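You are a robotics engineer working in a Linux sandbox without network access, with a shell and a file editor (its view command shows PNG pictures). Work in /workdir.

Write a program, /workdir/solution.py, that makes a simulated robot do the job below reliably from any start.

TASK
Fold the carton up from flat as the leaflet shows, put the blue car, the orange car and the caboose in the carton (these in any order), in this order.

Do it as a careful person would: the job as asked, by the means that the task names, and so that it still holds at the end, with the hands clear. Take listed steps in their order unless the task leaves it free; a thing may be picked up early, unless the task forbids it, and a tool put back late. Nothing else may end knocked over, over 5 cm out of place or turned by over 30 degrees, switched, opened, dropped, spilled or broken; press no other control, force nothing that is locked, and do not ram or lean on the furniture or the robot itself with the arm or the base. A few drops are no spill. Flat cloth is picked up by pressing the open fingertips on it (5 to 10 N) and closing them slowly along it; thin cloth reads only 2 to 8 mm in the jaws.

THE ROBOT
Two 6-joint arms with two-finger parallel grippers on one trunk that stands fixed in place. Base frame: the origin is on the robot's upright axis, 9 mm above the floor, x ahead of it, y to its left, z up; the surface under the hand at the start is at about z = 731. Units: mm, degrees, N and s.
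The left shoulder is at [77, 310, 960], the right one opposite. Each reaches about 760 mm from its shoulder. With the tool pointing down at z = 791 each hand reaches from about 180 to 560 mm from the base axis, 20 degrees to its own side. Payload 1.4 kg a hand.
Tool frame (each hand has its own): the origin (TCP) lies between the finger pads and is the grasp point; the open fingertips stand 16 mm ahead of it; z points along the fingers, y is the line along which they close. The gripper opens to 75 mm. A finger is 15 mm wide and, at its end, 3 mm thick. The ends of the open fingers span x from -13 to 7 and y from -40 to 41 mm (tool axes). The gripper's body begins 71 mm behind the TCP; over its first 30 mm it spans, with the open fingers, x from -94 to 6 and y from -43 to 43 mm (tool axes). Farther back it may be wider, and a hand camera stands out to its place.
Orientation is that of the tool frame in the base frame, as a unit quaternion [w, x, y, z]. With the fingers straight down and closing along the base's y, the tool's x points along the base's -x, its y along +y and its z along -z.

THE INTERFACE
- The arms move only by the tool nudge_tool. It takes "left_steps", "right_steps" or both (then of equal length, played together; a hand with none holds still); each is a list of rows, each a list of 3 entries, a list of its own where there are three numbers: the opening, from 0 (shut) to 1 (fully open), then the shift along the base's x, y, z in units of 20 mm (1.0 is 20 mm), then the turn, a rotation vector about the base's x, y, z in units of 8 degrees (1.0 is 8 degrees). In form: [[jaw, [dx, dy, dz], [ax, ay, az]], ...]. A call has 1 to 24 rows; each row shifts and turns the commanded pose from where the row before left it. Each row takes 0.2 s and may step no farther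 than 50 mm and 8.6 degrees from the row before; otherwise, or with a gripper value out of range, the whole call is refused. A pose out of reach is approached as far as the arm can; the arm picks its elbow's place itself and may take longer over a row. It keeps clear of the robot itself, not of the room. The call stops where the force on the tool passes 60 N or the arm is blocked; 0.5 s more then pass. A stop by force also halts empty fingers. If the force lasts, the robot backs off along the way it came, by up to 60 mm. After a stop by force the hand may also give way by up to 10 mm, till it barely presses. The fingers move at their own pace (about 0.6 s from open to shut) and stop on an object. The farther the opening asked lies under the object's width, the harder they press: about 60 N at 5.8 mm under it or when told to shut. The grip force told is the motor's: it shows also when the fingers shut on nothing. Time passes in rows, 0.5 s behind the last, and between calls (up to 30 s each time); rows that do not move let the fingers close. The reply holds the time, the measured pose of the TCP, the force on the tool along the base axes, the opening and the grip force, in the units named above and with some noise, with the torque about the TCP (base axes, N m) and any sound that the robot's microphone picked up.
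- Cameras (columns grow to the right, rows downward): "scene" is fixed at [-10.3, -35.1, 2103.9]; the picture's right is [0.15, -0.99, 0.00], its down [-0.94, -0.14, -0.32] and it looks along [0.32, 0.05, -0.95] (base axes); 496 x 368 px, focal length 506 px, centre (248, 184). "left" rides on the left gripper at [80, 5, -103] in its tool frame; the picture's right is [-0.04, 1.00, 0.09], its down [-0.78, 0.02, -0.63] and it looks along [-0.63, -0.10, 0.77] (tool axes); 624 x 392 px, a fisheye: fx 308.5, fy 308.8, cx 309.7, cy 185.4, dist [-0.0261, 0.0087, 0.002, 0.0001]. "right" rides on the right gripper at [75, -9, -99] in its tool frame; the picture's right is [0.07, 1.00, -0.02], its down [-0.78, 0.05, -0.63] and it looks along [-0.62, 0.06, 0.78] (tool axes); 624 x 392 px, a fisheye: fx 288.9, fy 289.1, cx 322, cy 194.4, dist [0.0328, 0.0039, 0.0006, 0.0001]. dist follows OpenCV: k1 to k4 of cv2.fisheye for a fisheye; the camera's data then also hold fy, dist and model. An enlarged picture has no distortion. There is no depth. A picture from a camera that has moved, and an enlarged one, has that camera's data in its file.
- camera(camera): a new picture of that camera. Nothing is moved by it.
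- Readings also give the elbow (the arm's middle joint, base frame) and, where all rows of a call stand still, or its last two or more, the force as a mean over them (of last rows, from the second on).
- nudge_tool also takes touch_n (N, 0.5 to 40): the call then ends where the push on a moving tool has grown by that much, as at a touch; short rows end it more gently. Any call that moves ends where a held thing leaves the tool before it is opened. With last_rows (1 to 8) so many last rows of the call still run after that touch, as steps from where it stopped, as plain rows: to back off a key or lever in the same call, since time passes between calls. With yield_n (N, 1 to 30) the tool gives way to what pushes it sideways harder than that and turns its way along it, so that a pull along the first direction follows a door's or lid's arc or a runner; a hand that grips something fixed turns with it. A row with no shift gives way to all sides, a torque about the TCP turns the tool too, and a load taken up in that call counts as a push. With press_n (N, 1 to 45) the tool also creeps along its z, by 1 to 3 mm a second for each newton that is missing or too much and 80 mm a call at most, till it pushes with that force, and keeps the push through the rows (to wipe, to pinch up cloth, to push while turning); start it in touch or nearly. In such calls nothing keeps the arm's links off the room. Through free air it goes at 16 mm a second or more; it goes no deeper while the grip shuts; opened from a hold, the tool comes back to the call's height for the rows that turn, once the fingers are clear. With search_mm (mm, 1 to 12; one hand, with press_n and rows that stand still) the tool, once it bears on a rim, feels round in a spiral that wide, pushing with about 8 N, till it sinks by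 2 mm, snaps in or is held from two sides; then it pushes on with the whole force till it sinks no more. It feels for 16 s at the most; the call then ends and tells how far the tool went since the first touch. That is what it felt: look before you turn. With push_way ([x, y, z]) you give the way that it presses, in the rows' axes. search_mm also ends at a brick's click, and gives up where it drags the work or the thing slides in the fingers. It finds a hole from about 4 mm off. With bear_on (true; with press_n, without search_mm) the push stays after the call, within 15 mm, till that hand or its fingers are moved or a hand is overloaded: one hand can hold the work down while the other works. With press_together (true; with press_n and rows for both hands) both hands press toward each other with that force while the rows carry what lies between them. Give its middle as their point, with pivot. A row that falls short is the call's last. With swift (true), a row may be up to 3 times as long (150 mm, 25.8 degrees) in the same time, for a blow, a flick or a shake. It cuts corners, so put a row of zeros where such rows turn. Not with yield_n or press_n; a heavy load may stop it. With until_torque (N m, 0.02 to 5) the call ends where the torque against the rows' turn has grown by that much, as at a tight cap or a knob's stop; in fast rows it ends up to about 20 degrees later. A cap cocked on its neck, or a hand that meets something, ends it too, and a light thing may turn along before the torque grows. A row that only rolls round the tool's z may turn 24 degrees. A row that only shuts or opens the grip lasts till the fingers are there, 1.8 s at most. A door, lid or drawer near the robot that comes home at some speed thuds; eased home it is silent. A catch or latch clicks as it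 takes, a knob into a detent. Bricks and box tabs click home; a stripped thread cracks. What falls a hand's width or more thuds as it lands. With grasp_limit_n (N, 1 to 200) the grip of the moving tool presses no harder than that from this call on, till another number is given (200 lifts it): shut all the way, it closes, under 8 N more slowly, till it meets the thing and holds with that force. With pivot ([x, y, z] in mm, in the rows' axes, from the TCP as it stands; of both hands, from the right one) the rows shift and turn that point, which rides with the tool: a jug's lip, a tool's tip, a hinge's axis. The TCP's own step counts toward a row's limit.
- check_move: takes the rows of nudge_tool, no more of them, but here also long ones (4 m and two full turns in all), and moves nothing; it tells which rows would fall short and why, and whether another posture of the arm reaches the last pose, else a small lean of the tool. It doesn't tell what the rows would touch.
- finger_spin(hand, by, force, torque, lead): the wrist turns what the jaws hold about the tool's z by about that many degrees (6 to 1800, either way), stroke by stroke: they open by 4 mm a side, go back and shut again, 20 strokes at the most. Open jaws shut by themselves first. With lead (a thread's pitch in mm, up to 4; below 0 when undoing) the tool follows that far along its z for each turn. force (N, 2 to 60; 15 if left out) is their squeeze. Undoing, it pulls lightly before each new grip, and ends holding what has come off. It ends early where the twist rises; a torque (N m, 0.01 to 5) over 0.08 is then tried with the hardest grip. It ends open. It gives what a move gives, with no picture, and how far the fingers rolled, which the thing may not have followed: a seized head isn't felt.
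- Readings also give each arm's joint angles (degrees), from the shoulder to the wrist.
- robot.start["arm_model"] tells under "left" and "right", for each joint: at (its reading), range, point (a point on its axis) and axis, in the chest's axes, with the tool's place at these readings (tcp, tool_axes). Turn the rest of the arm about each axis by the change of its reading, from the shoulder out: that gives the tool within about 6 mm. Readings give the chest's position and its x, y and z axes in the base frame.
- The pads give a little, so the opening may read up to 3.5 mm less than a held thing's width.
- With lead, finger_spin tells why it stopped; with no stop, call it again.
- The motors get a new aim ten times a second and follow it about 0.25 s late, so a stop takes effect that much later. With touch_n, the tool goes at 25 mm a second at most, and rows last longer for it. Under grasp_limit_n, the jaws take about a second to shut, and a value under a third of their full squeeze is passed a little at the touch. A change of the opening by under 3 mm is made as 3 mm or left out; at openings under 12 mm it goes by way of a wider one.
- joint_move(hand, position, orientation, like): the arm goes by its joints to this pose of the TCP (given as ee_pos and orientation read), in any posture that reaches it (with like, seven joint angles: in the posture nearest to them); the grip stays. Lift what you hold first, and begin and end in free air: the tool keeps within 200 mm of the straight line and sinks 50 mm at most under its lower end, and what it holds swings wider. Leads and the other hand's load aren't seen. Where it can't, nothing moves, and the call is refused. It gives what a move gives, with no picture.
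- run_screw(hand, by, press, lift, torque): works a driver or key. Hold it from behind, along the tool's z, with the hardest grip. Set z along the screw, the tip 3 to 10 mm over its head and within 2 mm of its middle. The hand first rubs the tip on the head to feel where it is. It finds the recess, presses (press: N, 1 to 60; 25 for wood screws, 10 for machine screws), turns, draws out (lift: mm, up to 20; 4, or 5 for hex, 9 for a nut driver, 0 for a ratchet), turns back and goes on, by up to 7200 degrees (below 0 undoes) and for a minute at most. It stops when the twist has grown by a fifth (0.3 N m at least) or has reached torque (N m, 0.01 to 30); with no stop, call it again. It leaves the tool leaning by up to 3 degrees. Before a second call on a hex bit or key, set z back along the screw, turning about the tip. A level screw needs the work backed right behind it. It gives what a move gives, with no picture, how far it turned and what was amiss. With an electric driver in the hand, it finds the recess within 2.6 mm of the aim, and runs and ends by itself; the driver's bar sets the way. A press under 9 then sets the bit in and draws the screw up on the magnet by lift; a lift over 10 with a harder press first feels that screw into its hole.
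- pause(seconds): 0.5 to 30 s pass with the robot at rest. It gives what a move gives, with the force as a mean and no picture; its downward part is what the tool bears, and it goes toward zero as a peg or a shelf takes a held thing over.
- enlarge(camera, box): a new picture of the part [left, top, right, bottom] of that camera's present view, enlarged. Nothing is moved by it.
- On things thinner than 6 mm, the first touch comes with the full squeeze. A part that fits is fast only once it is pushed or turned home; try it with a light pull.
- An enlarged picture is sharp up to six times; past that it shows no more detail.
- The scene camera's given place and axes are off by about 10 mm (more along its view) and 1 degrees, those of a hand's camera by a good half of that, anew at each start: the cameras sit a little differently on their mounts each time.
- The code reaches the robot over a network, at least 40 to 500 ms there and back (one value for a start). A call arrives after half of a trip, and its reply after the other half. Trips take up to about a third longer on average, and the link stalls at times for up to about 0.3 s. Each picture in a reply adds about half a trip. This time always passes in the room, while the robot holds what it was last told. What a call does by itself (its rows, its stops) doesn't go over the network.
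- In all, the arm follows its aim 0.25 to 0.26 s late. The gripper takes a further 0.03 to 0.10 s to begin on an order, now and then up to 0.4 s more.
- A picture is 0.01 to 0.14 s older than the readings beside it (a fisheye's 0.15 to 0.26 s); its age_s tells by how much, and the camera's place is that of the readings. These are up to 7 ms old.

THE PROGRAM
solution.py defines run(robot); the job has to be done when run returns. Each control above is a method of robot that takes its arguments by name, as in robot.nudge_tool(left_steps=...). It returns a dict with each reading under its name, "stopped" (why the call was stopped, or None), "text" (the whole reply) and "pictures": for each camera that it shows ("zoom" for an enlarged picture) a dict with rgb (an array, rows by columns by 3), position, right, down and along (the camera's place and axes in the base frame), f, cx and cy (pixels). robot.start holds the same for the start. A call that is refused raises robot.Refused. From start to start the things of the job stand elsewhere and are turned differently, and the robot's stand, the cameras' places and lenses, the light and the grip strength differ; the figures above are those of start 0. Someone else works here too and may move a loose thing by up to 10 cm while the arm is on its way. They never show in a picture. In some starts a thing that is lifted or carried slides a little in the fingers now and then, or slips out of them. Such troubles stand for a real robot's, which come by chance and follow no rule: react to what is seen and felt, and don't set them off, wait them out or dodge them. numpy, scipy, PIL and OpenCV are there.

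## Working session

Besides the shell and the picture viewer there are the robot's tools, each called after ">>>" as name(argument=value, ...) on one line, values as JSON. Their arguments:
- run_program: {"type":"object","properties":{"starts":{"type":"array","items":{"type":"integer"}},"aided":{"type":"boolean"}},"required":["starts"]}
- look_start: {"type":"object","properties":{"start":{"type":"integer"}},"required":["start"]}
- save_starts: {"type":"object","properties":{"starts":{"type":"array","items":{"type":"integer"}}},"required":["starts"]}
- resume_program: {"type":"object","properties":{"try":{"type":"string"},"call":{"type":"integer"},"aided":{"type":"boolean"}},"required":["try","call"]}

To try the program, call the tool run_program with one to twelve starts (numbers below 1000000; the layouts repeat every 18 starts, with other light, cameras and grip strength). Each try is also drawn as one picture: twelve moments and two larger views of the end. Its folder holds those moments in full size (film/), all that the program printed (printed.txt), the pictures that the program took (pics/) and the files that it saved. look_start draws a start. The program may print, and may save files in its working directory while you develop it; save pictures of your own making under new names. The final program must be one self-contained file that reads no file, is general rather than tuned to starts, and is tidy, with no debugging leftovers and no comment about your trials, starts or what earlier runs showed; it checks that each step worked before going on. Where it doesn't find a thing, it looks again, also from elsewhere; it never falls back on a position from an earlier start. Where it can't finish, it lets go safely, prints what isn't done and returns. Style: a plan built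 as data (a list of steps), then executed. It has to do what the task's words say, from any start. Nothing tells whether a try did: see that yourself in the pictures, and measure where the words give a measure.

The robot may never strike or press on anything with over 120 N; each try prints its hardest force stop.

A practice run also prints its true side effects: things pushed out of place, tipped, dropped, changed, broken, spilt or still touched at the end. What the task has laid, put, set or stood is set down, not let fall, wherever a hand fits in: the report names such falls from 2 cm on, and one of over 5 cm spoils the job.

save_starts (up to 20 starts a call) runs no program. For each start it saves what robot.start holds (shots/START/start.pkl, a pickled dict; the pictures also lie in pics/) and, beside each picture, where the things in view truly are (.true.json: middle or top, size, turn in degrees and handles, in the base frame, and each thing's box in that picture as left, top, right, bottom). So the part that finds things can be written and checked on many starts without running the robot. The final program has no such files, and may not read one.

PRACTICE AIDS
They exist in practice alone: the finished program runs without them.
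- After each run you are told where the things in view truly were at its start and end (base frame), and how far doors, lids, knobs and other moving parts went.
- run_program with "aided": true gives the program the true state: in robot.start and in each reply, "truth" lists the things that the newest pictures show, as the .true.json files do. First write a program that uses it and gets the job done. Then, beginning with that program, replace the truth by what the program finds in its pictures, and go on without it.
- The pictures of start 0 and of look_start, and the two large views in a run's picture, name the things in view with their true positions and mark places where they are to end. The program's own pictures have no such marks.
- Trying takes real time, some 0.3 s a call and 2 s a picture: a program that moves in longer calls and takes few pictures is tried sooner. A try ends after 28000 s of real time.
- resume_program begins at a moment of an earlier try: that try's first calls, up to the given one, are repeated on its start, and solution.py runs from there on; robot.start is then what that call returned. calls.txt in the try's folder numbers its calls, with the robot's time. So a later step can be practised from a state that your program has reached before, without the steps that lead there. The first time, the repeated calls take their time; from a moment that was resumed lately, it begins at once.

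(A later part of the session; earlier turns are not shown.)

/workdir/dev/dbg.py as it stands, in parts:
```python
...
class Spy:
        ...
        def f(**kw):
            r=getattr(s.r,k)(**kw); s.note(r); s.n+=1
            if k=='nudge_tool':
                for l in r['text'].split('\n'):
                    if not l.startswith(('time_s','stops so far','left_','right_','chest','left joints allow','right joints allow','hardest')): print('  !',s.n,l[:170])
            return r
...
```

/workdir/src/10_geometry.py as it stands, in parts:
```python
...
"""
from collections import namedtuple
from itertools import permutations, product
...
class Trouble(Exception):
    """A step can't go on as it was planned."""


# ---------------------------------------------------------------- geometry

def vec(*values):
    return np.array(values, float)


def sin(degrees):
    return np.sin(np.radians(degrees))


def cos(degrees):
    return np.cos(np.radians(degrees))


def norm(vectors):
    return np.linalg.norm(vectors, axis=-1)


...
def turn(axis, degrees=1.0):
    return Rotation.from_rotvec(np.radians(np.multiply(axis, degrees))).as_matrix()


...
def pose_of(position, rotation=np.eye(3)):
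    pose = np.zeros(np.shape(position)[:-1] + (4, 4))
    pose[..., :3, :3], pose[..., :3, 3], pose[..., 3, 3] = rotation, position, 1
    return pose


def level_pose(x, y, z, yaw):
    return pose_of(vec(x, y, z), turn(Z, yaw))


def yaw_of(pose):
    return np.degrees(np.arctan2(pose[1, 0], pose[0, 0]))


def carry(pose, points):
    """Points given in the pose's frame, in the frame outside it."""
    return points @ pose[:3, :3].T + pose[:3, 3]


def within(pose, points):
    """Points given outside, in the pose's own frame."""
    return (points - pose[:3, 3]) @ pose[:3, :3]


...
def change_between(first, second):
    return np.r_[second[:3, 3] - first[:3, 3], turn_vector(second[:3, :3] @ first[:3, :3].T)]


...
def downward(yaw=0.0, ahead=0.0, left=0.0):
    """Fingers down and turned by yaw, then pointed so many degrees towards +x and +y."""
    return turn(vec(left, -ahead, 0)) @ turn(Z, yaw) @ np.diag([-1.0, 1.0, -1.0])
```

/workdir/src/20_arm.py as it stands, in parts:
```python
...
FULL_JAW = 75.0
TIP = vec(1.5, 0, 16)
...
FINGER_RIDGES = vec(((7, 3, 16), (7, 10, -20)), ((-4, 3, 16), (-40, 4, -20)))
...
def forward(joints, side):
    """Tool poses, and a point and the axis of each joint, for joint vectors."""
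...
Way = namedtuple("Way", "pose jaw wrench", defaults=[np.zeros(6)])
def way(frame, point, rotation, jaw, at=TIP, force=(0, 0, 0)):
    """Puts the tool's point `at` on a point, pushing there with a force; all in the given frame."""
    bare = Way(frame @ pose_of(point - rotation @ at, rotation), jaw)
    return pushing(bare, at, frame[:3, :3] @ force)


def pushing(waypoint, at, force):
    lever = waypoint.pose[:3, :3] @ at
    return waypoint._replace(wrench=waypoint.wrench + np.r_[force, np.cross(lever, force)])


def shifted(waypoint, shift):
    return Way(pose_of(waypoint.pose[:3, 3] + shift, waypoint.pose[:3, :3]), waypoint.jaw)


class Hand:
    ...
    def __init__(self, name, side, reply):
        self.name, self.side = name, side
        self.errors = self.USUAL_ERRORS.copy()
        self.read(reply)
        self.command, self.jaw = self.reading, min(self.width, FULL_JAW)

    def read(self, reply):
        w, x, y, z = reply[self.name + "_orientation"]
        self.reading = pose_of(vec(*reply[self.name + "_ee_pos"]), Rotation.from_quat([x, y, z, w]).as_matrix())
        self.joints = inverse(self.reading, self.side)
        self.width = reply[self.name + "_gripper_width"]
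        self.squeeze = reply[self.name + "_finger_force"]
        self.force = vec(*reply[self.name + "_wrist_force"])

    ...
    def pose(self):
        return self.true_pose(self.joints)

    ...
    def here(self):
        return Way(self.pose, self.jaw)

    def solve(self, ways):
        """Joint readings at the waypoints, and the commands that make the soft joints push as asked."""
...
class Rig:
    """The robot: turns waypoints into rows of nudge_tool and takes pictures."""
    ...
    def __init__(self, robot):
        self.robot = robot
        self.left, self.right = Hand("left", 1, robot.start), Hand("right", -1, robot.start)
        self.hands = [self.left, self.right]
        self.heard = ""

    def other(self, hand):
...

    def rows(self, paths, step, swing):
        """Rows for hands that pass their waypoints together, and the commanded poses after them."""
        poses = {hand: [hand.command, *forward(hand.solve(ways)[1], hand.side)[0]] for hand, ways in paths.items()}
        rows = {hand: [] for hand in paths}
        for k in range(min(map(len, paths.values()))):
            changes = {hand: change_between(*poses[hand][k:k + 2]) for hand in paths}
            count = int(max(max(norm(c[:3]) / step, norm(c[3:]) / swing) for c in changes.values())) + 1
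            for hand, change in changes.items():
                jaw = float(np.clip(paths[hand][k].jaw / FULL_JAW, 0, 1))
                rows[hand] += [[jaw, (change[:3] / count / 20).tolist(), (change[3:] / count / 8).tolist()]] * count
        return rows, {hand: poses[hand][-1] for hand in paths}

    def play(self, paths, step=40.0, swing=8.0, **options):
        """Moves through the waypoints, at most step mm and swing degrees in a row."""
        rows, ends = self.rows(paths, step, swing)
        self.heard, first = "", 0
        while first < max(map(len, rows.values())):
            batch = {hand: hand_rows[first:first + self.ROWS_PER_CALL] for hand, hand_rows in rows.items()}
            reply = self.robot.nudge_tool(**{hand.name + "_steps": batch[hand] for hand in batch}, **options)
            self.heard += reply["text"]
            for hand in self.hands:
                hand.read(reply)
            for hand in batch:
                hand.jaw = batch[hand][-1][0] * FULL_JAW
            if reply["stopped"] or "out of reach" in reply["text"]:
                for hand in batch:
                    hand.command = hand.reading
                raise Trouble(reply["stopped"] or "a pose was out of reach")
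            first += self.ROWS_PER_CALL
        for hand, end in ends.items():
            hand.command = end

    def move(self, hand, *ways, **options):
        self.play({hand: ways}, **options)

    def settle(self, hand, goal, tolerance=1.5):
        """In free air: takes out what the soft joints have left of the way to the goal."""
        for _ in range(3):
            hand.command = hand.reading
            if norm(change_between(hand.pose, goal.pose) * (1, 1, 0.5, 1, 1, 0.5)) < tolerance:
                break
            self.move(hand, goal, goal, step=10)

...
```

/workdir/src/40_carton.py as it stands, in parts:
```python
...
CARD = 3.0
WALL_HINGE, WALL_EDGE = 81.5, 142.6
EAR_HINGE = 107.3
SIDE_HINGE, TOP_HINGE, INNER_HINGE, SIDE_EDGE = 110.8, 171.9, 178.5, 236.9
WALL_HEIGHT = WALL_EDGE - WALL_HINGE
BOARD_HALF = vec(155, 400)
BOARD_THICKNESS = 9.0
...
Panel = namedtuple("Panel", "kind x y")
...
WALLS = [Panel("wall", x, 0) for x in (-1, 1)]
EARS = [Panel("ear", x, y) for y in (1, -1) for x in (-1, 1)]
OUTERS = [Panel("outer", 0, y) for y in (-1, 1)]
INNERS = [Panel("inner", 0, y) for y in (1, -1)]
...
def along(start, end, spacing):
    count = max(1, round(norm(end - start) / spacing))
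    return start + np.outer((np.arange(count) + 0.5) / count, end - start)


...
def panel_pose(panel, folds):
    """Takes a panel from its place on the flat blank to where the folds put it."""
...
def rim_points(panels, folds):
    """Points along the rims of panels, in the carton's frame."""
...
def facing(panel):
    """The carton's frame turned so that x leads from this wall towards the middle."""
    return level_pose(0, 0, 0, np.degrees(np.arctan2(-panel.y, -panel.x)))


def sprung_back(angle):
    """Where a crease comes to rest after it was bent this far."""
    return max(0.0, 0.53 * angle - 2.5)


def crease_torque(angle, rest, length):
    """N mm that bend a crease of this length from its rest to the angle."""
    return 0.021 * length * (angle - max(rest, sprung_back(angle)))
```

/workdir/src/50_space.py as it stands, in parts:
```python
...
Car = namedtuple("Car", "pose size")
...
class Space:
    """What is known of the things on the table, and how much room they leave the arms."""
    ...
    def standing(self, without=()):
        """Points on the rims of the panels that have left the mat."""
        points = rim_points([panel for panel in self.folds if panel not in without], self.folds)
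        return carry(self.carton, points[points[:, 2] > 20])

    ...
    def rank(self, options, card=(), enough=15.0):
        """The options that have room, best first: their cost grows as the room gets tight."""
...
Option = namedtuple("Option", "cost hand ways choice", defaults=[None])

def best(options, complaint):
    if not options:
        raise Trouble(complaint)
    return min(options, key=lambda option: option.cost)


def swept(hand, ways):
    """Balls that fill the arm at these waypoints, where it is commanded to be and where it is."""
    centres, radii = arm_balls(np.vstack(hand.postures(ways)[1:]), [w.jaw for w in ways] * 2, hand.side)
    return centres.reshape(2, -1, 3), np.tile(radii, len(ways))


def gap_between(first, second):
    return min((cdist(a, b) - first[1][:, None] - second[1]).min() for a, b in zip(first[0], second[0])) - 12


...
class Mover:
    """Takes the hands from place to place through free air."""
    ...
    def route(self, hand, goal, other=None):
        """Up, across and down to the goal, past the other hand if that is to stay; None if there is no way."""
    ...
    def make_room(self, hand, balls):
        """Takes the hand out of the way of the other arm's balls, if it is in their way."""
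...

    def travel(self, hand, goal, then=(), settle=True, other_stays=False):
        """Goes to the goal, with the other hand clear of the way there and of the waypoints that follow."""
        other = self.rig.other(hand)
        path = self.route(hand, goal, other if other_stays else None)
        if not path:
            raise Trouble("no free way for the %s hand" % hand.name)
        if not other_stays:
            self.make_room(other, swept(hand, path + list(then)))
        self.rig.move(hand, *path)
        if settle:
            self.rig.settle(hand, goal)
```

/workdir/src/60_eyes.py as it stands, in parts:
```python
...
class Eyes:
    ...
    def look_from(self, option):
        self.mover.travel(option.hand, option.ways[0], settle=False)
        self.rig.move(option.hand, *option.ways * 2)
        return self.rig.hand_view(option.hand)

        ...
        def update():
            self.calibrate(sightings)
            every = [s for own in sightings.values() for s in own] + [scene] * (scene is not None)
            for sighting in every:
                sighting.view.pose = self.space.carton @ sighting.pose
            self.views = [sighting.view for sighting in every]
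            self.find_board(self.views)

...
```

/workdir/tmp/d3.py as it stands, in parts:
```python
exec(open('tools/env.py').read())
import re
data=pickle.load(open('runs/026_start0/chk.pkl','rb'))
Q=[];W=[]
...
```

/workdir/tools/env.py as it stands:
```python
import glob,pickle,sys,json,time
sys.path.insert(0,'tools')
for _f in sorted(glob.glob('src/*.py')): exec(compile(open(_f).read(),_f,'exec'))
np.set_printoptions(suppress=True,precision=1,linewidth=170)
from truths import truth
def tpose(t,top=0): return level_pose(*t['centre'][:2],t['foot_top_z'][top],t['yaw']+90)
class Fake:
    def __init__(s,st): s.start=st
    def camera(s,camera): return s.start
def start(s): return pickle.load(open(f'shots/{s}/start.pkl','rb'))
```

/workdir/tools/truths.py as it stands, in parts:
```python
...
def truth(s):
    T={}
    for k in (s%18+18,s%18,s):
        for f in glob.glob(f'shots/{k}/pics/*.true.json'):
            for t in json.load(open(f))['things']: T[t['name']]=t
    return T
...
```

```bash
cd /workdir
cp -r src tmp/src_v1
python3 - <<'E'
p='src/20_arm.py'; s=open(p).read()
old=s[s.index("    def rows(self, paths, step, swing):"):s.index("    def move(self, hand, *ways")]
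new='''    def rows(self, paths, step, swing):
        """Rows for hands that pass their waypoints together, the waypoint of each row, and the last commands."""
        poses = {hand: [hand.command, *forward(hand.solve(ways)[1], hand.side)[0]] for hand, ways in paths.items()}
        rows, aims = {hand: [] for hand in paths}, []
        for k in range(min(map(len, paths.values()))):
            changes = {hand: change_between(*poses[hand][k:k + 2]) for hand in paths}
            count = int(max(max(norm(c[:3]) / step, norm(c[3:]) / swing) for c in changes.values())) + 1
            aims += [k] * count
            for hand, change in changes.items():
                jaw = float(np.clip(paths[hand][k].jaw / FULL_JAW, 0, 1))
                rows[hand] += [[jaw, (change[:3] / count / 20).tolist(), (change[3:] / count / 8).tolist()]] * count
        return rows, aims, {hand: poses[hand][-1] for hand in paths}

    def play(self, paths, step=40.0, swing=8.0, **options):
        """Moves through the waypoints, at most step mm and swing degrees in a row."""
        rows, aims, ends = self.rows(paths, step, swing)
        for first in range(0, len(aims), self.ROWS_PER_CALL):
            batch = {hand: hand_rows[first:first + self.ROWS_PER_CALL] for hand, hand_rows in rows.items()}
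            reply = self.robot.nudge_tool(**{hand.name + "_steps": batch[hand] for hand in batch}, **options)
            self.clicks += reply["text"].count("click")
            for hand in self.hands:
                hand.read(reply)
            for hand in batch:
                hand.jaw = batch[hand][-1][0] * FULL_JAW
            if reply["stopped"] or "out of reach" in reply["text"]:
                for hand in batch:
                    hand.command = hand.reading
                gave_way = re.search(r"row (\\d+).*left the tool", reply["text"])
                if not gave_way or any(hand.load for hand in batch):
                    raise Trouble(reply["stopped"] or "a pose was out of reach")
                passed = aims[min(first + int(gave_way[1]), len(aims) - 1)]
                return self.play({hand: ways[passed:] for hand, ways in paths.items()}, step, swing, **options)
        for hand, end in ends.items():
            hand.command = end

'''
s=s.replace(old,new).replace('        self.heard = ""\n','        self.clicks = 0\n')
s=s.replace("        self.errors = self.USUAL_ERRORS.copy()\n","        self.errors = self.USUAL_ERRORS.copy()\n        self.load = None\n")
open(p,'w').write(s)
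p='src/10_geometry.py'; s=open(p).read()
s=s.replace('from collections import namedtuple','import re\nfrom collections import namedtuple'); open(p,'w').write(s)
E
cat > src/70_folding.py <<'E'

# ---------------------------------------------------------------- folding

HOLD_FORCE = 30.0


def pad(rotation, jaw, inner):
    """The lowest point of the pad that lies towards (inner = 1) or away from (-1) the frame's +x."""
    return TIP + vec(-5.5 * np.tanh(8 * rotation[2, 0]), inner * np.sign(rotation[0, 1]) * jaw / 2, 0)


def across_crease(yaw, lean, tilt=0.0):
    """Jaws closing along the frame's x, leaning along the crease, the hand tilted inwards over it."""
    return turn(Y, tilt) @ turn(X, lean) @ downward(yaw)


def ray(angle):
    """Along a panel that has been folded this far, in the frame that faces it."""
    return vec(-cos(angle), 0, sin(angle))


def with_ears(wall):
    return [wall] + [ear for ear in EARS if ear.x == wall.x]


def side_flap(panel):
    return [Panel("outer", 0, panel.y), Panel("inner", 0, panel.y)]


def whole_side(panel):
    return side_flap(panel) + [ear for ear in EARS if ear.y == panel.y]


def flap_edge(y, upright, roll):
    """The side flap's free edge, with the outer wall so far up and the inner wall so far rolled."""
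    return (vec(-SIDE_HINGE, y, CARD / 2) + WALL_HEIGHT * ray(upright) + (INNER_HINGE - TOP_HINGE) * ray(upright + roll / 2)
            + (SIDE_EDGE - INNER_HINGE) * ray(upright + roll) - CARD / 2 * ray(upright + roll + 90))


def on_flap(frame, y, rotation, shape, jaw, inner, depth):
    """A fingertip pushing the side flap on, so far below the flap's edge."""
    heading, steepest = sum(shape), np.degrees(np.arctan2(-rotation[2, 2], rotation[0, 2]))
    push = np.interp(heading, (0, 40, 90, 160, 225, 245), (0.5, 1.5, 2.2, 3.2, 3.2, 0))
    force = push * ray(np.interp(heading, (0, 90, 160, 225, 270), (90, 180, 230, 285, 360)))
    force -= np.interp(heading, (40, 80), (4, 0)) * ray(shape[0] + shape[1] / 2)
    at = pad(rotation, jaw + np.interp(heading, (90, 180), (10, 0)) * (inner > 0), inner)
    return way(frame, flap_edge(y, *shape) - depth * ray(max(heading, steepest)), rotation, jaw, at, force)


class Moves:
    """Works out the ways in which the hands could bend each crease, best first."""

    def __init__(self, rig, space):
        self.rig, self.space = rig, space

    def stances(self, places, tilts):
        """Hands, places along a crease and turns of the tool to choose from."""
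        return product(self.rig.hands, places, (90, -90), range(-40, 41, 10), tilts)

    def pinches(self, panel):
        """The open fingers stand astride a flat panel's edge and the crease next to it, and tilt."""
        space, options = self.space, []
        frame = space.carton @ facing(panel)
        edge, span, places = (WALL_EDGE, 67, range(-90, 91, 30)) if panel.x else (SIDE_EDGE, 69.5, (-12, 0, 12))
        for hand, y, yaw, lean, angle in self.stances(places, (32, 36) if panel.x else (32, 44)):
            rotation = across_crease(yaw, lean, -2.5)
            pin = pad(rotation, FULL_JAW, 1)
            landed = way(frame, vec(span - FULL_JAW - edge, y, 0), rotation, FULL_JAW, pad(rotation, FULL_JAW, -1))
            tilted = way(frame, within(frame, carry(landed.pose, pin)), turn(Y, angle) @ rotation, span, pin, -HOLD_FORCE * Z)
            rim = BOARD_HALF[0] - abs(within(space.board, carry(frame, vec(-edge, y, 0)))[0])
            cost = abs(lean) / 2 + abs(y) / 15 + np.interp(rim, (-25, -8, 8, 18), (15, 60, 60, 0)) + 44 - angle
            options.append(Option(cost, hand, [shifted(landed, 16 * Z), landed, tilted], angle))
        return space.rank(options, space.standing(whole_side(panel) if panel.y else [panel]))

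    def wall_sweeps(self, wall, farthest=152):
        """A pad takes the lifted edge and sweeps the wall far past upright, since it springs back."""
        space, options = self.space, []
        frame, start = space.carton @ facing(wall), space.folds[wall]
        angles = np.linspace(start, farthest, 13)
        for hand, y, yaw, lean, tilt in self.stances((-90, -60, 0, 60, 90), (-20, -10, 0)):
            rotation, crease = across_crease(yaw, lean, tilt), vec(-WALL_HINGE, y, CARD / 2)

            def reach(angle, jaw, force=np.zeros(3), gap=0.0):
                depth = np.interp(angle, (40, 80), (min(17, WALL_HEIGHT * sin(start) - 2), 17))
                point = crease + WALL_HEIGHT * ray(angle) - depth * ray(max(angle, 90 + tilt)) - gap * X
                return way(frame, point - CARD / 2 * sin(angle) * X, rotation, jaw, pad(rotation, jaw, -1), force)

            ways = [shifted(reach(start, FULL_JAW, gap=12), 22 * Z), reach(start, FULL_JAW, -3 * Z, gap=12)]
            for angle in angles:
                bend = crease_torque(angle, start, 2 * EAR_HINGE) / (WALL_HEIGHT if angle < 90 + tilt else 44)
                force = bend * ray(angle + 90) - np.interp(angle, (35, 70), (6, 1)) * ray(angle)
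                ways.append(reach(angle, np.interp(angle, (30, 90), (FULL_JAW, 34)), force))
            ways += [ways[-1]] + [reach(angle, 34) for angle in (125, 95, 60)]
            ways.append(shifted(ways[-1], 35 * Z))
            options.append(Option(abs(lean) / 2 + (tilt + 20) / 3 + abs(y) / 30, hand, ways))
        moving = [rim_points(with_ears(wall), {**space.folds, wall: angle}) for angle in angles[-5:]]
        return self.with_pin(space.rank(options, space.standing(with_ears(wall))), moving)

    def ear_sweeps(self, ear, farthest=158):
        """The shut fingers sweep an ear in and on, so that it springs back to nearly square."""
        space, wall, options = self.space, Panel("wall", ear.x, 0), []
        start, leaning, touch = space.folds[ear], min(space.folds[wall], 70), vec(ear.x * 118, ear.y * 153, CARD / 2)
        angles = np.r_[start - 22, np.linspace(start, farthest, 11), 115, 80, 50]
        stages = [{ear: angle, wall: np.interp(angle, (100, farthest), (leaning, 54))} for angle in angles]
        plates = [space.carton @ panel_pose(ear, folds) for folds in stages]
        pushes = [0] + [crease_torque(angle, start, 56) / 46 + 0.5 for angle in angles[1:-3]] + [0] * 3
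        ridges = np.vstack([along(tip, root, 2) for tip, root in FINGER_RIDGES])
        ridges = np.vstack([ridges, ridges * (1, -1, 1)]) - TIP
        for yaw, ahead, left in product(range(-120, 121, 30), (-20, -10, 0, 12, 24, 36), (-24, -12, 0, 12, 24)):
            rotation = space.carton[:3, :3] @ downward(yaw, ahead, left)
            ways, overhang = [], []
            for plate, push in zip(plates, pushes):
                local = plate[:3, :3].T @ rotation
                finger = ridges @ local.T
                lead = finger[finger[:, 0] * ear.x < 20, 2].max()
                ways.append(way(plate, touch - (lead + CARD / 2) * Z, local, 0, force=push * Z))
                overhang.append(lead)
            ways = [shifted(ways[0], 35 * Z), *ways, shifted(ways[-1], 35 * Z)]
            cost = np.hypot(ahead, left) / 3 + max(overhang[4:]) / 2 + overhang[-4]
            options += [Option(cost, hand, ways) for hand in self.rig.hands]
        moving = [rim_points([ear], folds) for folds in stages[-8:-3:2]]
        return self.with_pin(space.rank(options, space.standing([ear]), enough=8), moving)

    def side_sweeps(self, outer):
        """A pad takes the lifted side flap, slides down to the outer wall and pushes that past upright."""
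        space, flap, options = self.space, side_flap(outer), []
        frame, start = space.carton @ facing(outer), vec(*[space.folds[panel] for panel in flap])
        below = np.clip(flap_edge(0, *start)[2], 0, 30)
        for hand, y, yaw, lean, tilt in self.stances((-66, -10, 0, 10, 66), (-20, -10, 0)):
            rotation = across_crease(yaw, lean, tilt)
            ways = [on_flap(frame, y, rotation, shape, FULL_JAW, -1, np.interp(shape.sum(), (35, 80), (below, 30)))
                    for shape in np.linspace(start, (42, 40), 7)]
            outside = shifted(ways[0], -(8 + below / 3) * frame[:3, 0])
            ways[0] = pushing(ways[0], TIP, -3 * Z * (below < 15))
            ways += [way(frame, vec(-SIDE_HINGE - out, y, z), rotation, 65, pad(rotation, 65, -1), push * X) for out, z, push in (
                (35, 68, 2.5), (18, 60, 3), (0, 54, 4), (-12, 50, 5), (-23, 47, 6.5), (-23, 47, 6.5), (10, 58, 0), (55, 66, 0))]
            ways = [shifted(outside, (below + 12) * Z), pushing(outside, TIP, -6 * Z * (below < 15)), *ways,
                    shifted(ways[-1], 60 * Z - 10 * frame[:3, 0])]
            options.append(Option(abs(lean) / 2 + (tilt + 20) / 2 + abs(y) / 6, hand, ways))
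        moving = [rim_points(flap, dict(zip(flap, (angle, 40)))) for angle in (90, 115)]
        return self.with_pin(space.rank(options, space.standing(whole_side(outer))), moving)

    def rolls(self, inner):
        """One finger rolls the inner wall over and down, and the other backs the outer wall.

        The ear of a wall that leans out would prop the inner wall up, so the other hand holds
        one wall upright till the inner wall lies over its ear, and then the other wall.
        """
        space, flap, options = self.space, side_flap(inner), []
        frame, start = space.carton @ facing(inner), vec(*[space.folds[panel] for panel in flap])
        lying = np.clip(start[1], 55, 100)
        for hand, y, yaw, lean, tilt in self.stances((-25, 0, 25), (-20, -10)):
            rotation = across_crease(yaw, lean, tilt)
            over = [on_flap(frame, y, rotation, shape, 14, 1, 33) for shape in np.linspace(start, (90, lying), 6)]
            outside = shifted(over[0], -28 * frame[:3, 0])
            over = [shifted(outside, 40 * Z), outside, *over]
            over += [on_flap(frame, y, rotation, (90, lying + more), jaw, 1, 33) for more, jaw in ((3, 30), (7, 45), (11, 45))]
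            down = []
            for roll in np.linspace(lying + 15, 145, 8):
                reach, slant = np.interp(roll, (70, 145), (26, 44)), np.interp(roll, (120, 145), (tilt, -8))
                jaw = (10 + reach * sin(roll)) / cos(slant) + 2
                down.append(on_flap(frame, y, across_crease(yaw, lean, slant), (90, roll), jaw, 1, 58 - reach))
            for jaw, slant, z in ((35, 0, 23), (34, 3, 14), (29, 3, 14), (24, 2, 15), (18, 1, 17), (13, 0, 19), (13, 0, 21)):
                rotation, behind = across_crease(yaw, lean, slant), SIDE_HINGE + CARD / 2 + 45 * sin(slant)
                down += [way(frame, vec(-behind, y, z), rotation, jaw, pad(rotation, jaw, -1))] * 2
            options.append(Option(abs(lean) / 2 + (tilt + 20) / 2 + abs(y) / 5, hand, over + down, len(over)))
        moving = [rim_points(flap, dict(zip(flap, (95, roll)))) for roll in range(40, 160, 20)]
        kinds = [lambda hand, wall=wall: self.clamps(hand, wall, moving) for wall in WALLS]
        if min(space.folds[wall] for wall in WALLS) > 82:
            kinds = [lambda hand: sorted((hold for wall in WALLS for hold in self.clamps(hand, wall, moving)), key=cost_of)]
        return self.team(space.rank(options, space.standing(whole_side(inner)), enough=8), *kinds)

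    def in_the_way(self, moving, without=()):
        return np.vstack([self.space.standing(without), carry(self.space.carton, np.vstack(moving))])

    def pins(self, hand, moving):
        """The shut fingers press the floor down, clear of the card that is to move."""
        options = []
        for x, y, yaw, ahead, left in product(
                (-40, -15, 15, 40), (-25, 0, 25, 50, 75), (-60, -30, 0, 30, 60), (-10, 0, 12, 24, 36), (0, 12, 24, 36)):
            rotation = downward(yaw, ahead, -hand.side * left)
            pressed = way(self.space.carton, vec(x, hand.side * y, CARD), rotation, 0, force=-HOLD_FORCE * Z)
            options.append(Option(np.hypot(ahead, left) / 2 + np.hypot(x, y) / 10 + abs(yaw) / 30, hand, [pressed]))
        return [option._replace(ways=[shifted(option.ways[0], rise * Z) for rise in (12, 0)] + option.ways)
                for option in self.space.rank(options, self.in_the_way(moving), enough=10)]

    def clamps(self, hand, wall, moving):
        """The fingers close round a wall, which sets it upright, and press the floor down at its foot."""
        frame, options = self.space.carton @ facing(wall), []
        out = 38 * cos(self.space.folds[wall])
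        for y, yaw, lean in product(range(-75, 76, 15), (90, -90), range(-40, 41, 10)):
            rotation = across_crease(yaw, lean)
            ways = [way(frame, vec(-WALL_HINGE - share * out, y, z), rotation, jaw, pad(rotation, 0, 1)) for share, z, jaw in (
                (0.8, 80, 65), (0.8, 14, 65), (1, 14, 14 + out), (0.5, 14, 9 + out / 2), (0, 14, 5), (0, 12, 5), (0, CARD, 5))]
            options.append(Option(abs(lean) / 2 + abs(y) / 20, hand, ways + [pushing(ways[-1], TIP, -HOLD_FORCE * Z)], wall))
        return self.space.rank(options, self.in_the_way(moving, [wall]), enough=10)

    def with_pin(self, options, moving):
        return self.team(options, lambda hand: self.pins(hand, moving))

    def team(self, options, *kinds):
        """The best of the options that leaves the other hand room for a hold of each kind, and those holds."""
        holds = {hand: [kind(self.rig.other(hand)) for kind in kinds] for hand in {option.hand for option in options}}
        teams = []
        for work in options[:60]:
            if teams and work.cost > best(teams).cost:
                break
            balls, chosen = swept(work.hand, work.ways[::2]), []
            for own in holds[work.hand]:
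                fitting = []
                for hold in own:
                    if fitting and hold.cost > best(fitting).cost:
                        break
                    gap = gap_between(balls, swept(hold.hand, [hold.ways[0], hold.ways[-1]]))
                    if gap > 0:
                        fitting.append(hold._replace(cost=hold.cost + max(0, 12 - gap)))
                chosen += sorted(fitting, key=cost_of)[:1]
            if len(chosen) == len(kinds):
                teams.append(Option(work.cost + sum(map(cost_of, chosen)), None, None, (work, *chosen)))
        return best(teams).choice


class Folder:
    """Bends the carton's creases."""

    def __init__(self, rig, space, mover, eyes):
        self.rig, self.space, self.mover, self.eyes = rig, space, mover, eyes
        self.moves = Moves(rig, space)

    def arrive(self, option, planned, other_stays=False):
        """Goes to an option's first waypoint, and moves the option to where that hand then sees the carton."""
        def updated():
            correction = self.space.carton @ np.linalg.inv(planned)
            return [w._replace(pose=correction @ w.pose) for w in option.ways]

        self.mover.travel(option.hand, updated(), other_stays)
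        self.eyes.confirm_carton(option.hand)
        self.rig.settle(option.hand, updated()[0])
        return option._replace(ways=updated())

    def lift_edge(self, panel):
        """One fingertip pins the card while the other squeezes the panel's edge; tilting the hand prises it up."""
        _, hand, (_, landed, tilted), angle = self.arrive(best(self.moves.pinches(panel)), self.space.carton)
        rig, frame, shut = self.rig, self.space.carton @ facing(panel), tilted.jaw - 17

        def pressing(waypoint, hook_force):
            rotation = frame[:3, :3].T @ waypoint.pose[:3, :3]
            pinned = pushing(waypoint._replace(jaw=shut), pad(rotation, tilted.jaw, 1), -HOLD_FORCE * Z)
            return pushing(pinned, pad(rotation, tilted.jaw, -1), hook_force * Z)

        rig.move(hand, landed, pushing(landed, TIP, -18 * Z), step=4)
        DBG('land', hand, frame, -1)
        astride = shifted(hand.here, 0.4 * (landed.jaw - tilted.jaw) * frame[:3, 0])
        rig.move(hand, pressing(astride, -5)._replace(jaw=landed.jaw), *[pressing(astride, f) for f in (-5, -4, -3, -2, -2)],
                 grasp_limit_n=12)
        DBG('close', hand, frame, -1)
        rotation = frame[:3, :3].T @ hand.pose[:3, :3]
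        pin = pad(rotation, hand.width + 3, 1)
        pivot = within(frame, carry(hand.pose, pin))
        rig.move(hand, *[pressing(way(frame, pivot, turn(Y, tilt) @ rotation, shut, pin), 3)
                         for tilt in np.r_[1, np.linspace(3, angle, 7)]])
        DBG('tilt', hand, frame, -1)
        held = shut + 3 < hand.width < landed.jaw - 3
        free = shifted(hand.here, 5 * Z)._replace(jaw=landed.jaw)
        rig.move(hand, free, free, shifted(free, 30 * Z), grasp_limit_n=200)
        DBG('rel', hand, frame, -1)
        if held:
            self.space.folds[panel] = sprung_back(angle - 3 if panel.x else angle - 18)
        return held

    def take_hold(self, hold):
        """Lands the holding hand and presses from where it has come to rest."""
        hand = hold.hand
        self.rig.move(hand, *hold.ways[1:-1], pushing(hold.ways[-2], TIP, -14 * Z), step=10)
        pinned = pushing(hand.here, TIP, -HOLD_FORCE * Z)
        self.rig.move(hand, pinned, step=10)
        DBG('hold', hand, self.space.carton, 0)
        if hold.choice:
            self.space.folds[hold.choice] = UPRIGHT
        return pinned

    def let_go(self, hold):
        loose = shifted(hold.hand.here, 8 * Z)
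        self.rig.move(hold.hand, loose, loose._replace(jaw=hold.ways[0].jaw), hold.ways[0], step=20)

    def against(self, holder, pinned, worker, ways, step):
        """Plays the worker's waypoints while the holder pushes the other way."""
        counter = [pushing(pinned, TIP, -0.7 * w.wrench[:3] * (1, 1, 0)) for w in ways]
        for a, b in SPLIT(ways):
            self.rig.play({worker: ways[a:b], holder: counter[a:b]}, step)
            DBG('w%d' % b, worker, self.space.carton, 0, ways[b - 1])

    def sweep(self, work, hold):
        planned = self.space.carton
        hold = self.arrive(hold, planned)
        pinned = self.take_hold(hold)
        work = self.arrive(work, planned, other_stays=True)
        self.against(hold.hand, pinned, work.hand, work.ways, 9)
        self.let_go(hold)

    def raise_wall(self, wall):
        if self.space.folds[wall] > 14 or self.lift_edge(wall):
            self.sweep(*self.moves.wall_sweeps(wall))
            self.space.folds[wall] = sprung_back(137)

    def tuck_ear(self, ear):
        self.sweep(*self.moves.ear_sweeps(ear))
        self.space.folds[ear] = sprung_back(150)

    def raise_side(self, outer):
        folds, (_, inner) = self.space.folds, side_flap(outer)
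        if flap_edge(0, folds[outer], folds[inner])[2] > 16 or self.lift_edge(inner):
            self.sweep(*self.moves.side_sweeps(outer))
            self.space.folds.update({outer: sprung_back(108), inner: 30})

    def roll_side(self, inner):
        planned = self.space.carton
        work, hold, *further = self.moves.rolls(inner)
        hold = self.arrive(hold, planned)
        pinned = self.take_hold(hold)
        work = self.arrive(work, planned, other_stays=True)
        self.against(hold.hand, pinned, work.hand, work.ways[:work.choice], 10)
        self.space.folds.update(zip(whole_side(inner), (90, 62, 90, 90)))
        for second in further:
            self.let_go(hold)
            hold = self.arrive(second, planned, other_stays=True)
            pinned = self.take_hold(hold)
        for a, b in SPLIT(work.ways[work.choice:], 4):
            self.rig.move(work.hand, *work.ways[work.choice:][a:b], step=10)
            DBG('d%d' % b, work.hand, self.space.carton, 0, work.ways[work.choice:][b - 1])
        self.seat_tabs(work.hand, work.ways[-1], inner)
        self.let_go(hold)

    def seat_tabs(self, hand, astride, inner):
        """The pads take the doubled wall lightly and wipe down it, which drags the tabs into their slots."""
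        rig, clicks = self.rig, self.rig.clicks
        for stroke, (squeeze, push) in enumerate(((8, 16), (8, 20), (14, 26), (22, 32))):
            if stroke > 1 and rig.clicks - clicks > 1:
                break
            rig.move(hand, *[astride._replace(jaw=0)] * 4, grasp_limit_n=squeeze)
            low = pushing(shifted(astride, -17 * Z)._replace(jaw=0), TIP, -push * Z)
            rig.move(hand, low, low, low, step=4)
            DBG('seat', hand, self.space.carton, 0)
            rig.move(hand, *[hand.here._replace(jaw=14)] * 2, astride._replace(jaw=14), step=8, grasp_limit_n=200)
        rig.move(hand, astride._replace(jaw=26), shifted(astride, 65 * Z)._replace(jaw=26), step=25)
        DBG('off', hand, self.space.carton, 0)
        locked = rig.clicks > clicks
        self.space.folds.update(zip(side_flap(inner), (90, 180) if locked else (55, 100)))

E
python3 - <<'E'
p='/workdir/src/50_space.py'; s=open(p).read()
s=s.replace('''def best(options, complaint):
    if not options:
        raise Trouble(complaint)
    return min(options, key=lambda option: option.cost)
''','''def cost_of(option):
    return option.cost


def best(options):
    if not options:
        raise NoRoom("the hands have no room for it")
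    return min(options, key=cost_of)
''')
old=s[s.index("    def travel(self"):]
s=s.replace(old,'''    def travel(self, hand, ways, other_stays=False):
        """Goes to the first waypoint, with the other hand clear of the way there and of those that follow."""
        other = self.rig.other(hand)
        path = self.route(hand, ways[0], other if other_stays else None)
        if not path:
            raise Trouble("no free way for the %s hand" % hand.name)
        if not other_stays:
            self.make_room(other, swept(hand, path + ways))
        self.rig.move(hand, *path)

''')
open(p,'w').write(s)
p='/workdir/src/10_geometry.py'; s=open(p).read()
s=s.replace('''as it was planned."""
''','''as it was planned."""


class NoRoom(Trouble):
    """The hands can't get at the work where it lies."""
''');open(p,'w').write(s)
p='/workdir/src/40_carton.py'; s=open(p).read()
s=s.replace("BOARD_HALF =","UPRIGHT = 87.0\nBOARD_HALF =");open(p,'w').write(s)
p='/workdir/src/60_eyes.py'; s=open(p).read()
s=s.replace("self.mover.travel(option.hand, option.ways[0], settle=False)","self.mover.travel(option.hand, option.ways)");open(p,'w').write(s)
E
cat > tools/dry.py <<'E'
# planner without the simulator: hands go exactly where they are told
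exec(open('tools/env.py').read())
def DBG(*a): pass
def SPLIT(w,n=0): return [(0,len(w))]
def _play(self,paths,*a,**k):
    for h,w in paths.items():
        h.joints=h.solve([w[-1]])[0][0]; h.reading=h.command=forward(h.joints,h.side)[0]; h.jaw=w[-1].jaw; h.width=max(h.jaw,h.jaw+12 if h.jaw in(50,52.5) else 0)
    self.clicks+=2*(k.get('grasp_limit_n')==8)
Rig.play=_play
class NoEyes:
    def confirm_carton(s,h): pass
def dry(s,state=None):
    rig=Rig(Fake(start(s))); T=truth(s); space=Space(tpose(T['carton']),tpose(T['stock box kit board'],1))
    for n in('blue car','orange car','caboose'):
        if n in T: space.cars[n]=Car(level_pose(*T[n]['centre'],T[n]['yaw']),vec(*T[n]['size']))
    if state:
        st=pickle.load(open(state,'rb')); space.folds={Panel(*k):v for k,v in st['folds'].items()}
    mover=Mover(rig,space)
    return rig,space,mover,Folder(rig,space,mover,NoEyes())
E
cat > tmp/a.py <<'E'
exec(open('tools/dry.py').read())
_team=Moves.team; LOG=[]
def team(self,*a):
    r=_team(self,*a); LOG.append('%s%s'%(r[0].hand.name[0],'+'.join('%.0f'%o.cost for o in r))); return r
Moves.team=team
_p=Moves.pinches
def pinches(self,p):
    r=_p(self,p); LOG.append('P%s%.0f'%(r[0].hand.name[0],r[0].cost) if r else 'P-'); return r
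Moves.pinches=pinches
for a in sys.argv[1:]:
    s,*d=map(int,a.split(',')); rig,space,mover,f=dry(s); t=time.time(); LOG.clear()
    if d: space.carton=space.board@level_pose(d[0],d[1],0,d[2])
    for fn,p,after in [(f.raise_wall,w,{w:70}) for w in WALLS]+[(f.tuck_ear,e,{e:77}) for e in EARS]+[(f.raise_side,w,dict(zip(side_flap(w),(54,30)))) for w in OUTERS]+[(f.roll_side,i,dict(zip(whole_side(i)+WALLS,(90,180,90,90,87,87)))) for i in INNERS]:
        try: fn(p)
        except Trouble as e:
            LOG.append('FAIL(%s %d %d: %s)'%(*p,str(e)[:12] if not isinstance(e,NoRoom) else '')); space.folds.update(after)
            for h in rig.hands: rig.move(h,Way(pose_of(vec(270,h.side*300,980),downward()),75))
    print(a,space.carton[:2,3].round(),round(yaw_of(space.carton)),' '.join(LOG),'%.0fs'%(time.time()-t),flush=True)
E
export OMP_NUM_THREADS=1 OPENBLAS_NUM_THREADS=1; (timeout 560 python3 tmp/a.py 0 1 2 3 4 5 6 7 8 > tmp/o1.txt 2>&1 &  timeout 560 python3 tmp/a.py 9 10 11 12 13 14 15 16 17 > tmp/o2.txt 2>&1; wait); cat tmp/o1.txt tmp/o2.txt
```

```text
0 [407.  32.] -3 Pl8 r6+8 Pr22 r18+4 l13+2 l16+6 r13+2 r14+5 Pr1 r0+7 Pl0 l0+8 l0+20+28 r0+8 36s
1 [413. 116.] 13 Pl10 r4+7 Pl24 l6+10 l13+6 l14+7 r13+2 r19+2 Pr10 r2+7 Pl0 l0+7 FAIL(inner 0 1: ) r5+9 23s
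2 [350. 186.] 19 Pl10 r11+8 Pl28 l6+10 FAIL(ear -1 1: ) l14+7 r13+2 r19+2 P- FAIL(outer 0 -1: ) Pl33 l24+7 FAIL(inner 0 1: ) r5+9 29s
3 [477. 129.] 25 Pl10 r3+4 Pl14 l13+12 l11+15 l11+13 r13+2 r65+8 P- FAIL(outer 0 -1: ) Pl0 l2+13 FAIL(inner 0 1: ) r15+3 15s
4 [268. 178.] 31 Pr54 r30+2 Pl55 l6+10 FAIL(ear -1 1: ) l11+9 r13+2 r19+3 Pl7 r22+8 P- FAIL(outer 0 1: ) FAIL(inner 0 1: ) r0+14 21s
5 [340. 102.] 12 Pl48 r11+14 Pl29 l7+10 l61+14 l14+5 r13+2 r14+5 Pr3 r0+7 Pl13 l13+8 l0+20+28 r0+8 30s
6 [317.  74.] -3 P- FAIL(wall -1 0: ) Pl42 l6+10 l26+8 l14+5 r65+18 r14+5 Pr9 r16+6 Pl0 l0+8 FAIL(inner 0 1: ) r0+8 20s
7 [374. 164.] 5 Pl12 r7+8 Pl20 l6+10 l11+8 l14+7 r13+2 r14+5 Pl0 r7+7 Pl0 l0+8 l0+20+32 r5+9 29s
8 [468.  16.] -21 Pr18 l2+6 Pr22 r21+4 l13+3 l22+5 r15+3 r17+3 Pr11 r16+5 Pl5 l7+8 l10+28+26 r0+4 22s
9 [319. 146.] -1 P- FAIL(wall -1 0: ) Pl29 l6+10 l30+15 l14+5 r36+16 r14+5 Pl1 r17+17 Pl0 l0+8 l0+35+28 r0+8 23s
10 [409.  99.] -4 Pl10 l3+8 Pl52 l10+10 l11+6 l14+6 r13+2 r14+5 Pr39 r35+10 Pl0 l0+8 l0+20+28 r0+8 26s
11 [429. -65.] -25 Pr14 l3+4 Pr20 r6+10 l13+2 l22+3 r15+5 r16+5 Pr0 r8+8 Pl7 l27+9 l5+21+24 r0+5 20s
12 [446.  56.] 21 Pl10 r3+4 Pl14 l11+7 l13+6 l11+9 r13+2 r22+3 Pr5 r7+5 Pl1 l11+7 FAIL(inner 0 1: ) r5+11 20s
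13 [459. 112.] -8 Pl10 r8+5 P- FAIL(wall 1 0: ) l11+8 l19+7 r13+2 r14+5 Pl14 r11+5 Pl1 l16+11 l0+20+32 r5+8 22s
14 [480.  43.] -10 Pl16 l2+10 Pr39 r31+6 l18+6 l18+6 r14+2 r14+7 Pr10 r11+5 Pl1 l5+8 l5+20+32 r0+6 23s
15 [479. -78.] -3 Pr14 l3+8 Pr68 r21+7 l11+4 l25+8 r11+9 r14+8 Pr0 r10+10 Pl10 l4+7 l5+20+28 r0+8 19s
16 [350.  21.] 9 Pl27 r20+2 Pr14 l7+10 l23+8 l14+5 r13+2 r17+4 Pr1 r7+5 Pl6 l18+5 l0+20+30 r0+13 30s
17 [388. 150.] 14 Pl10 r6+8 Pl12 l6+10 l12+8 l14+7 r13+2 r19+2 Pl7 r16+8 Pl35 l14+8 FAIL(inner 0 1: ) r5+9 27s
```

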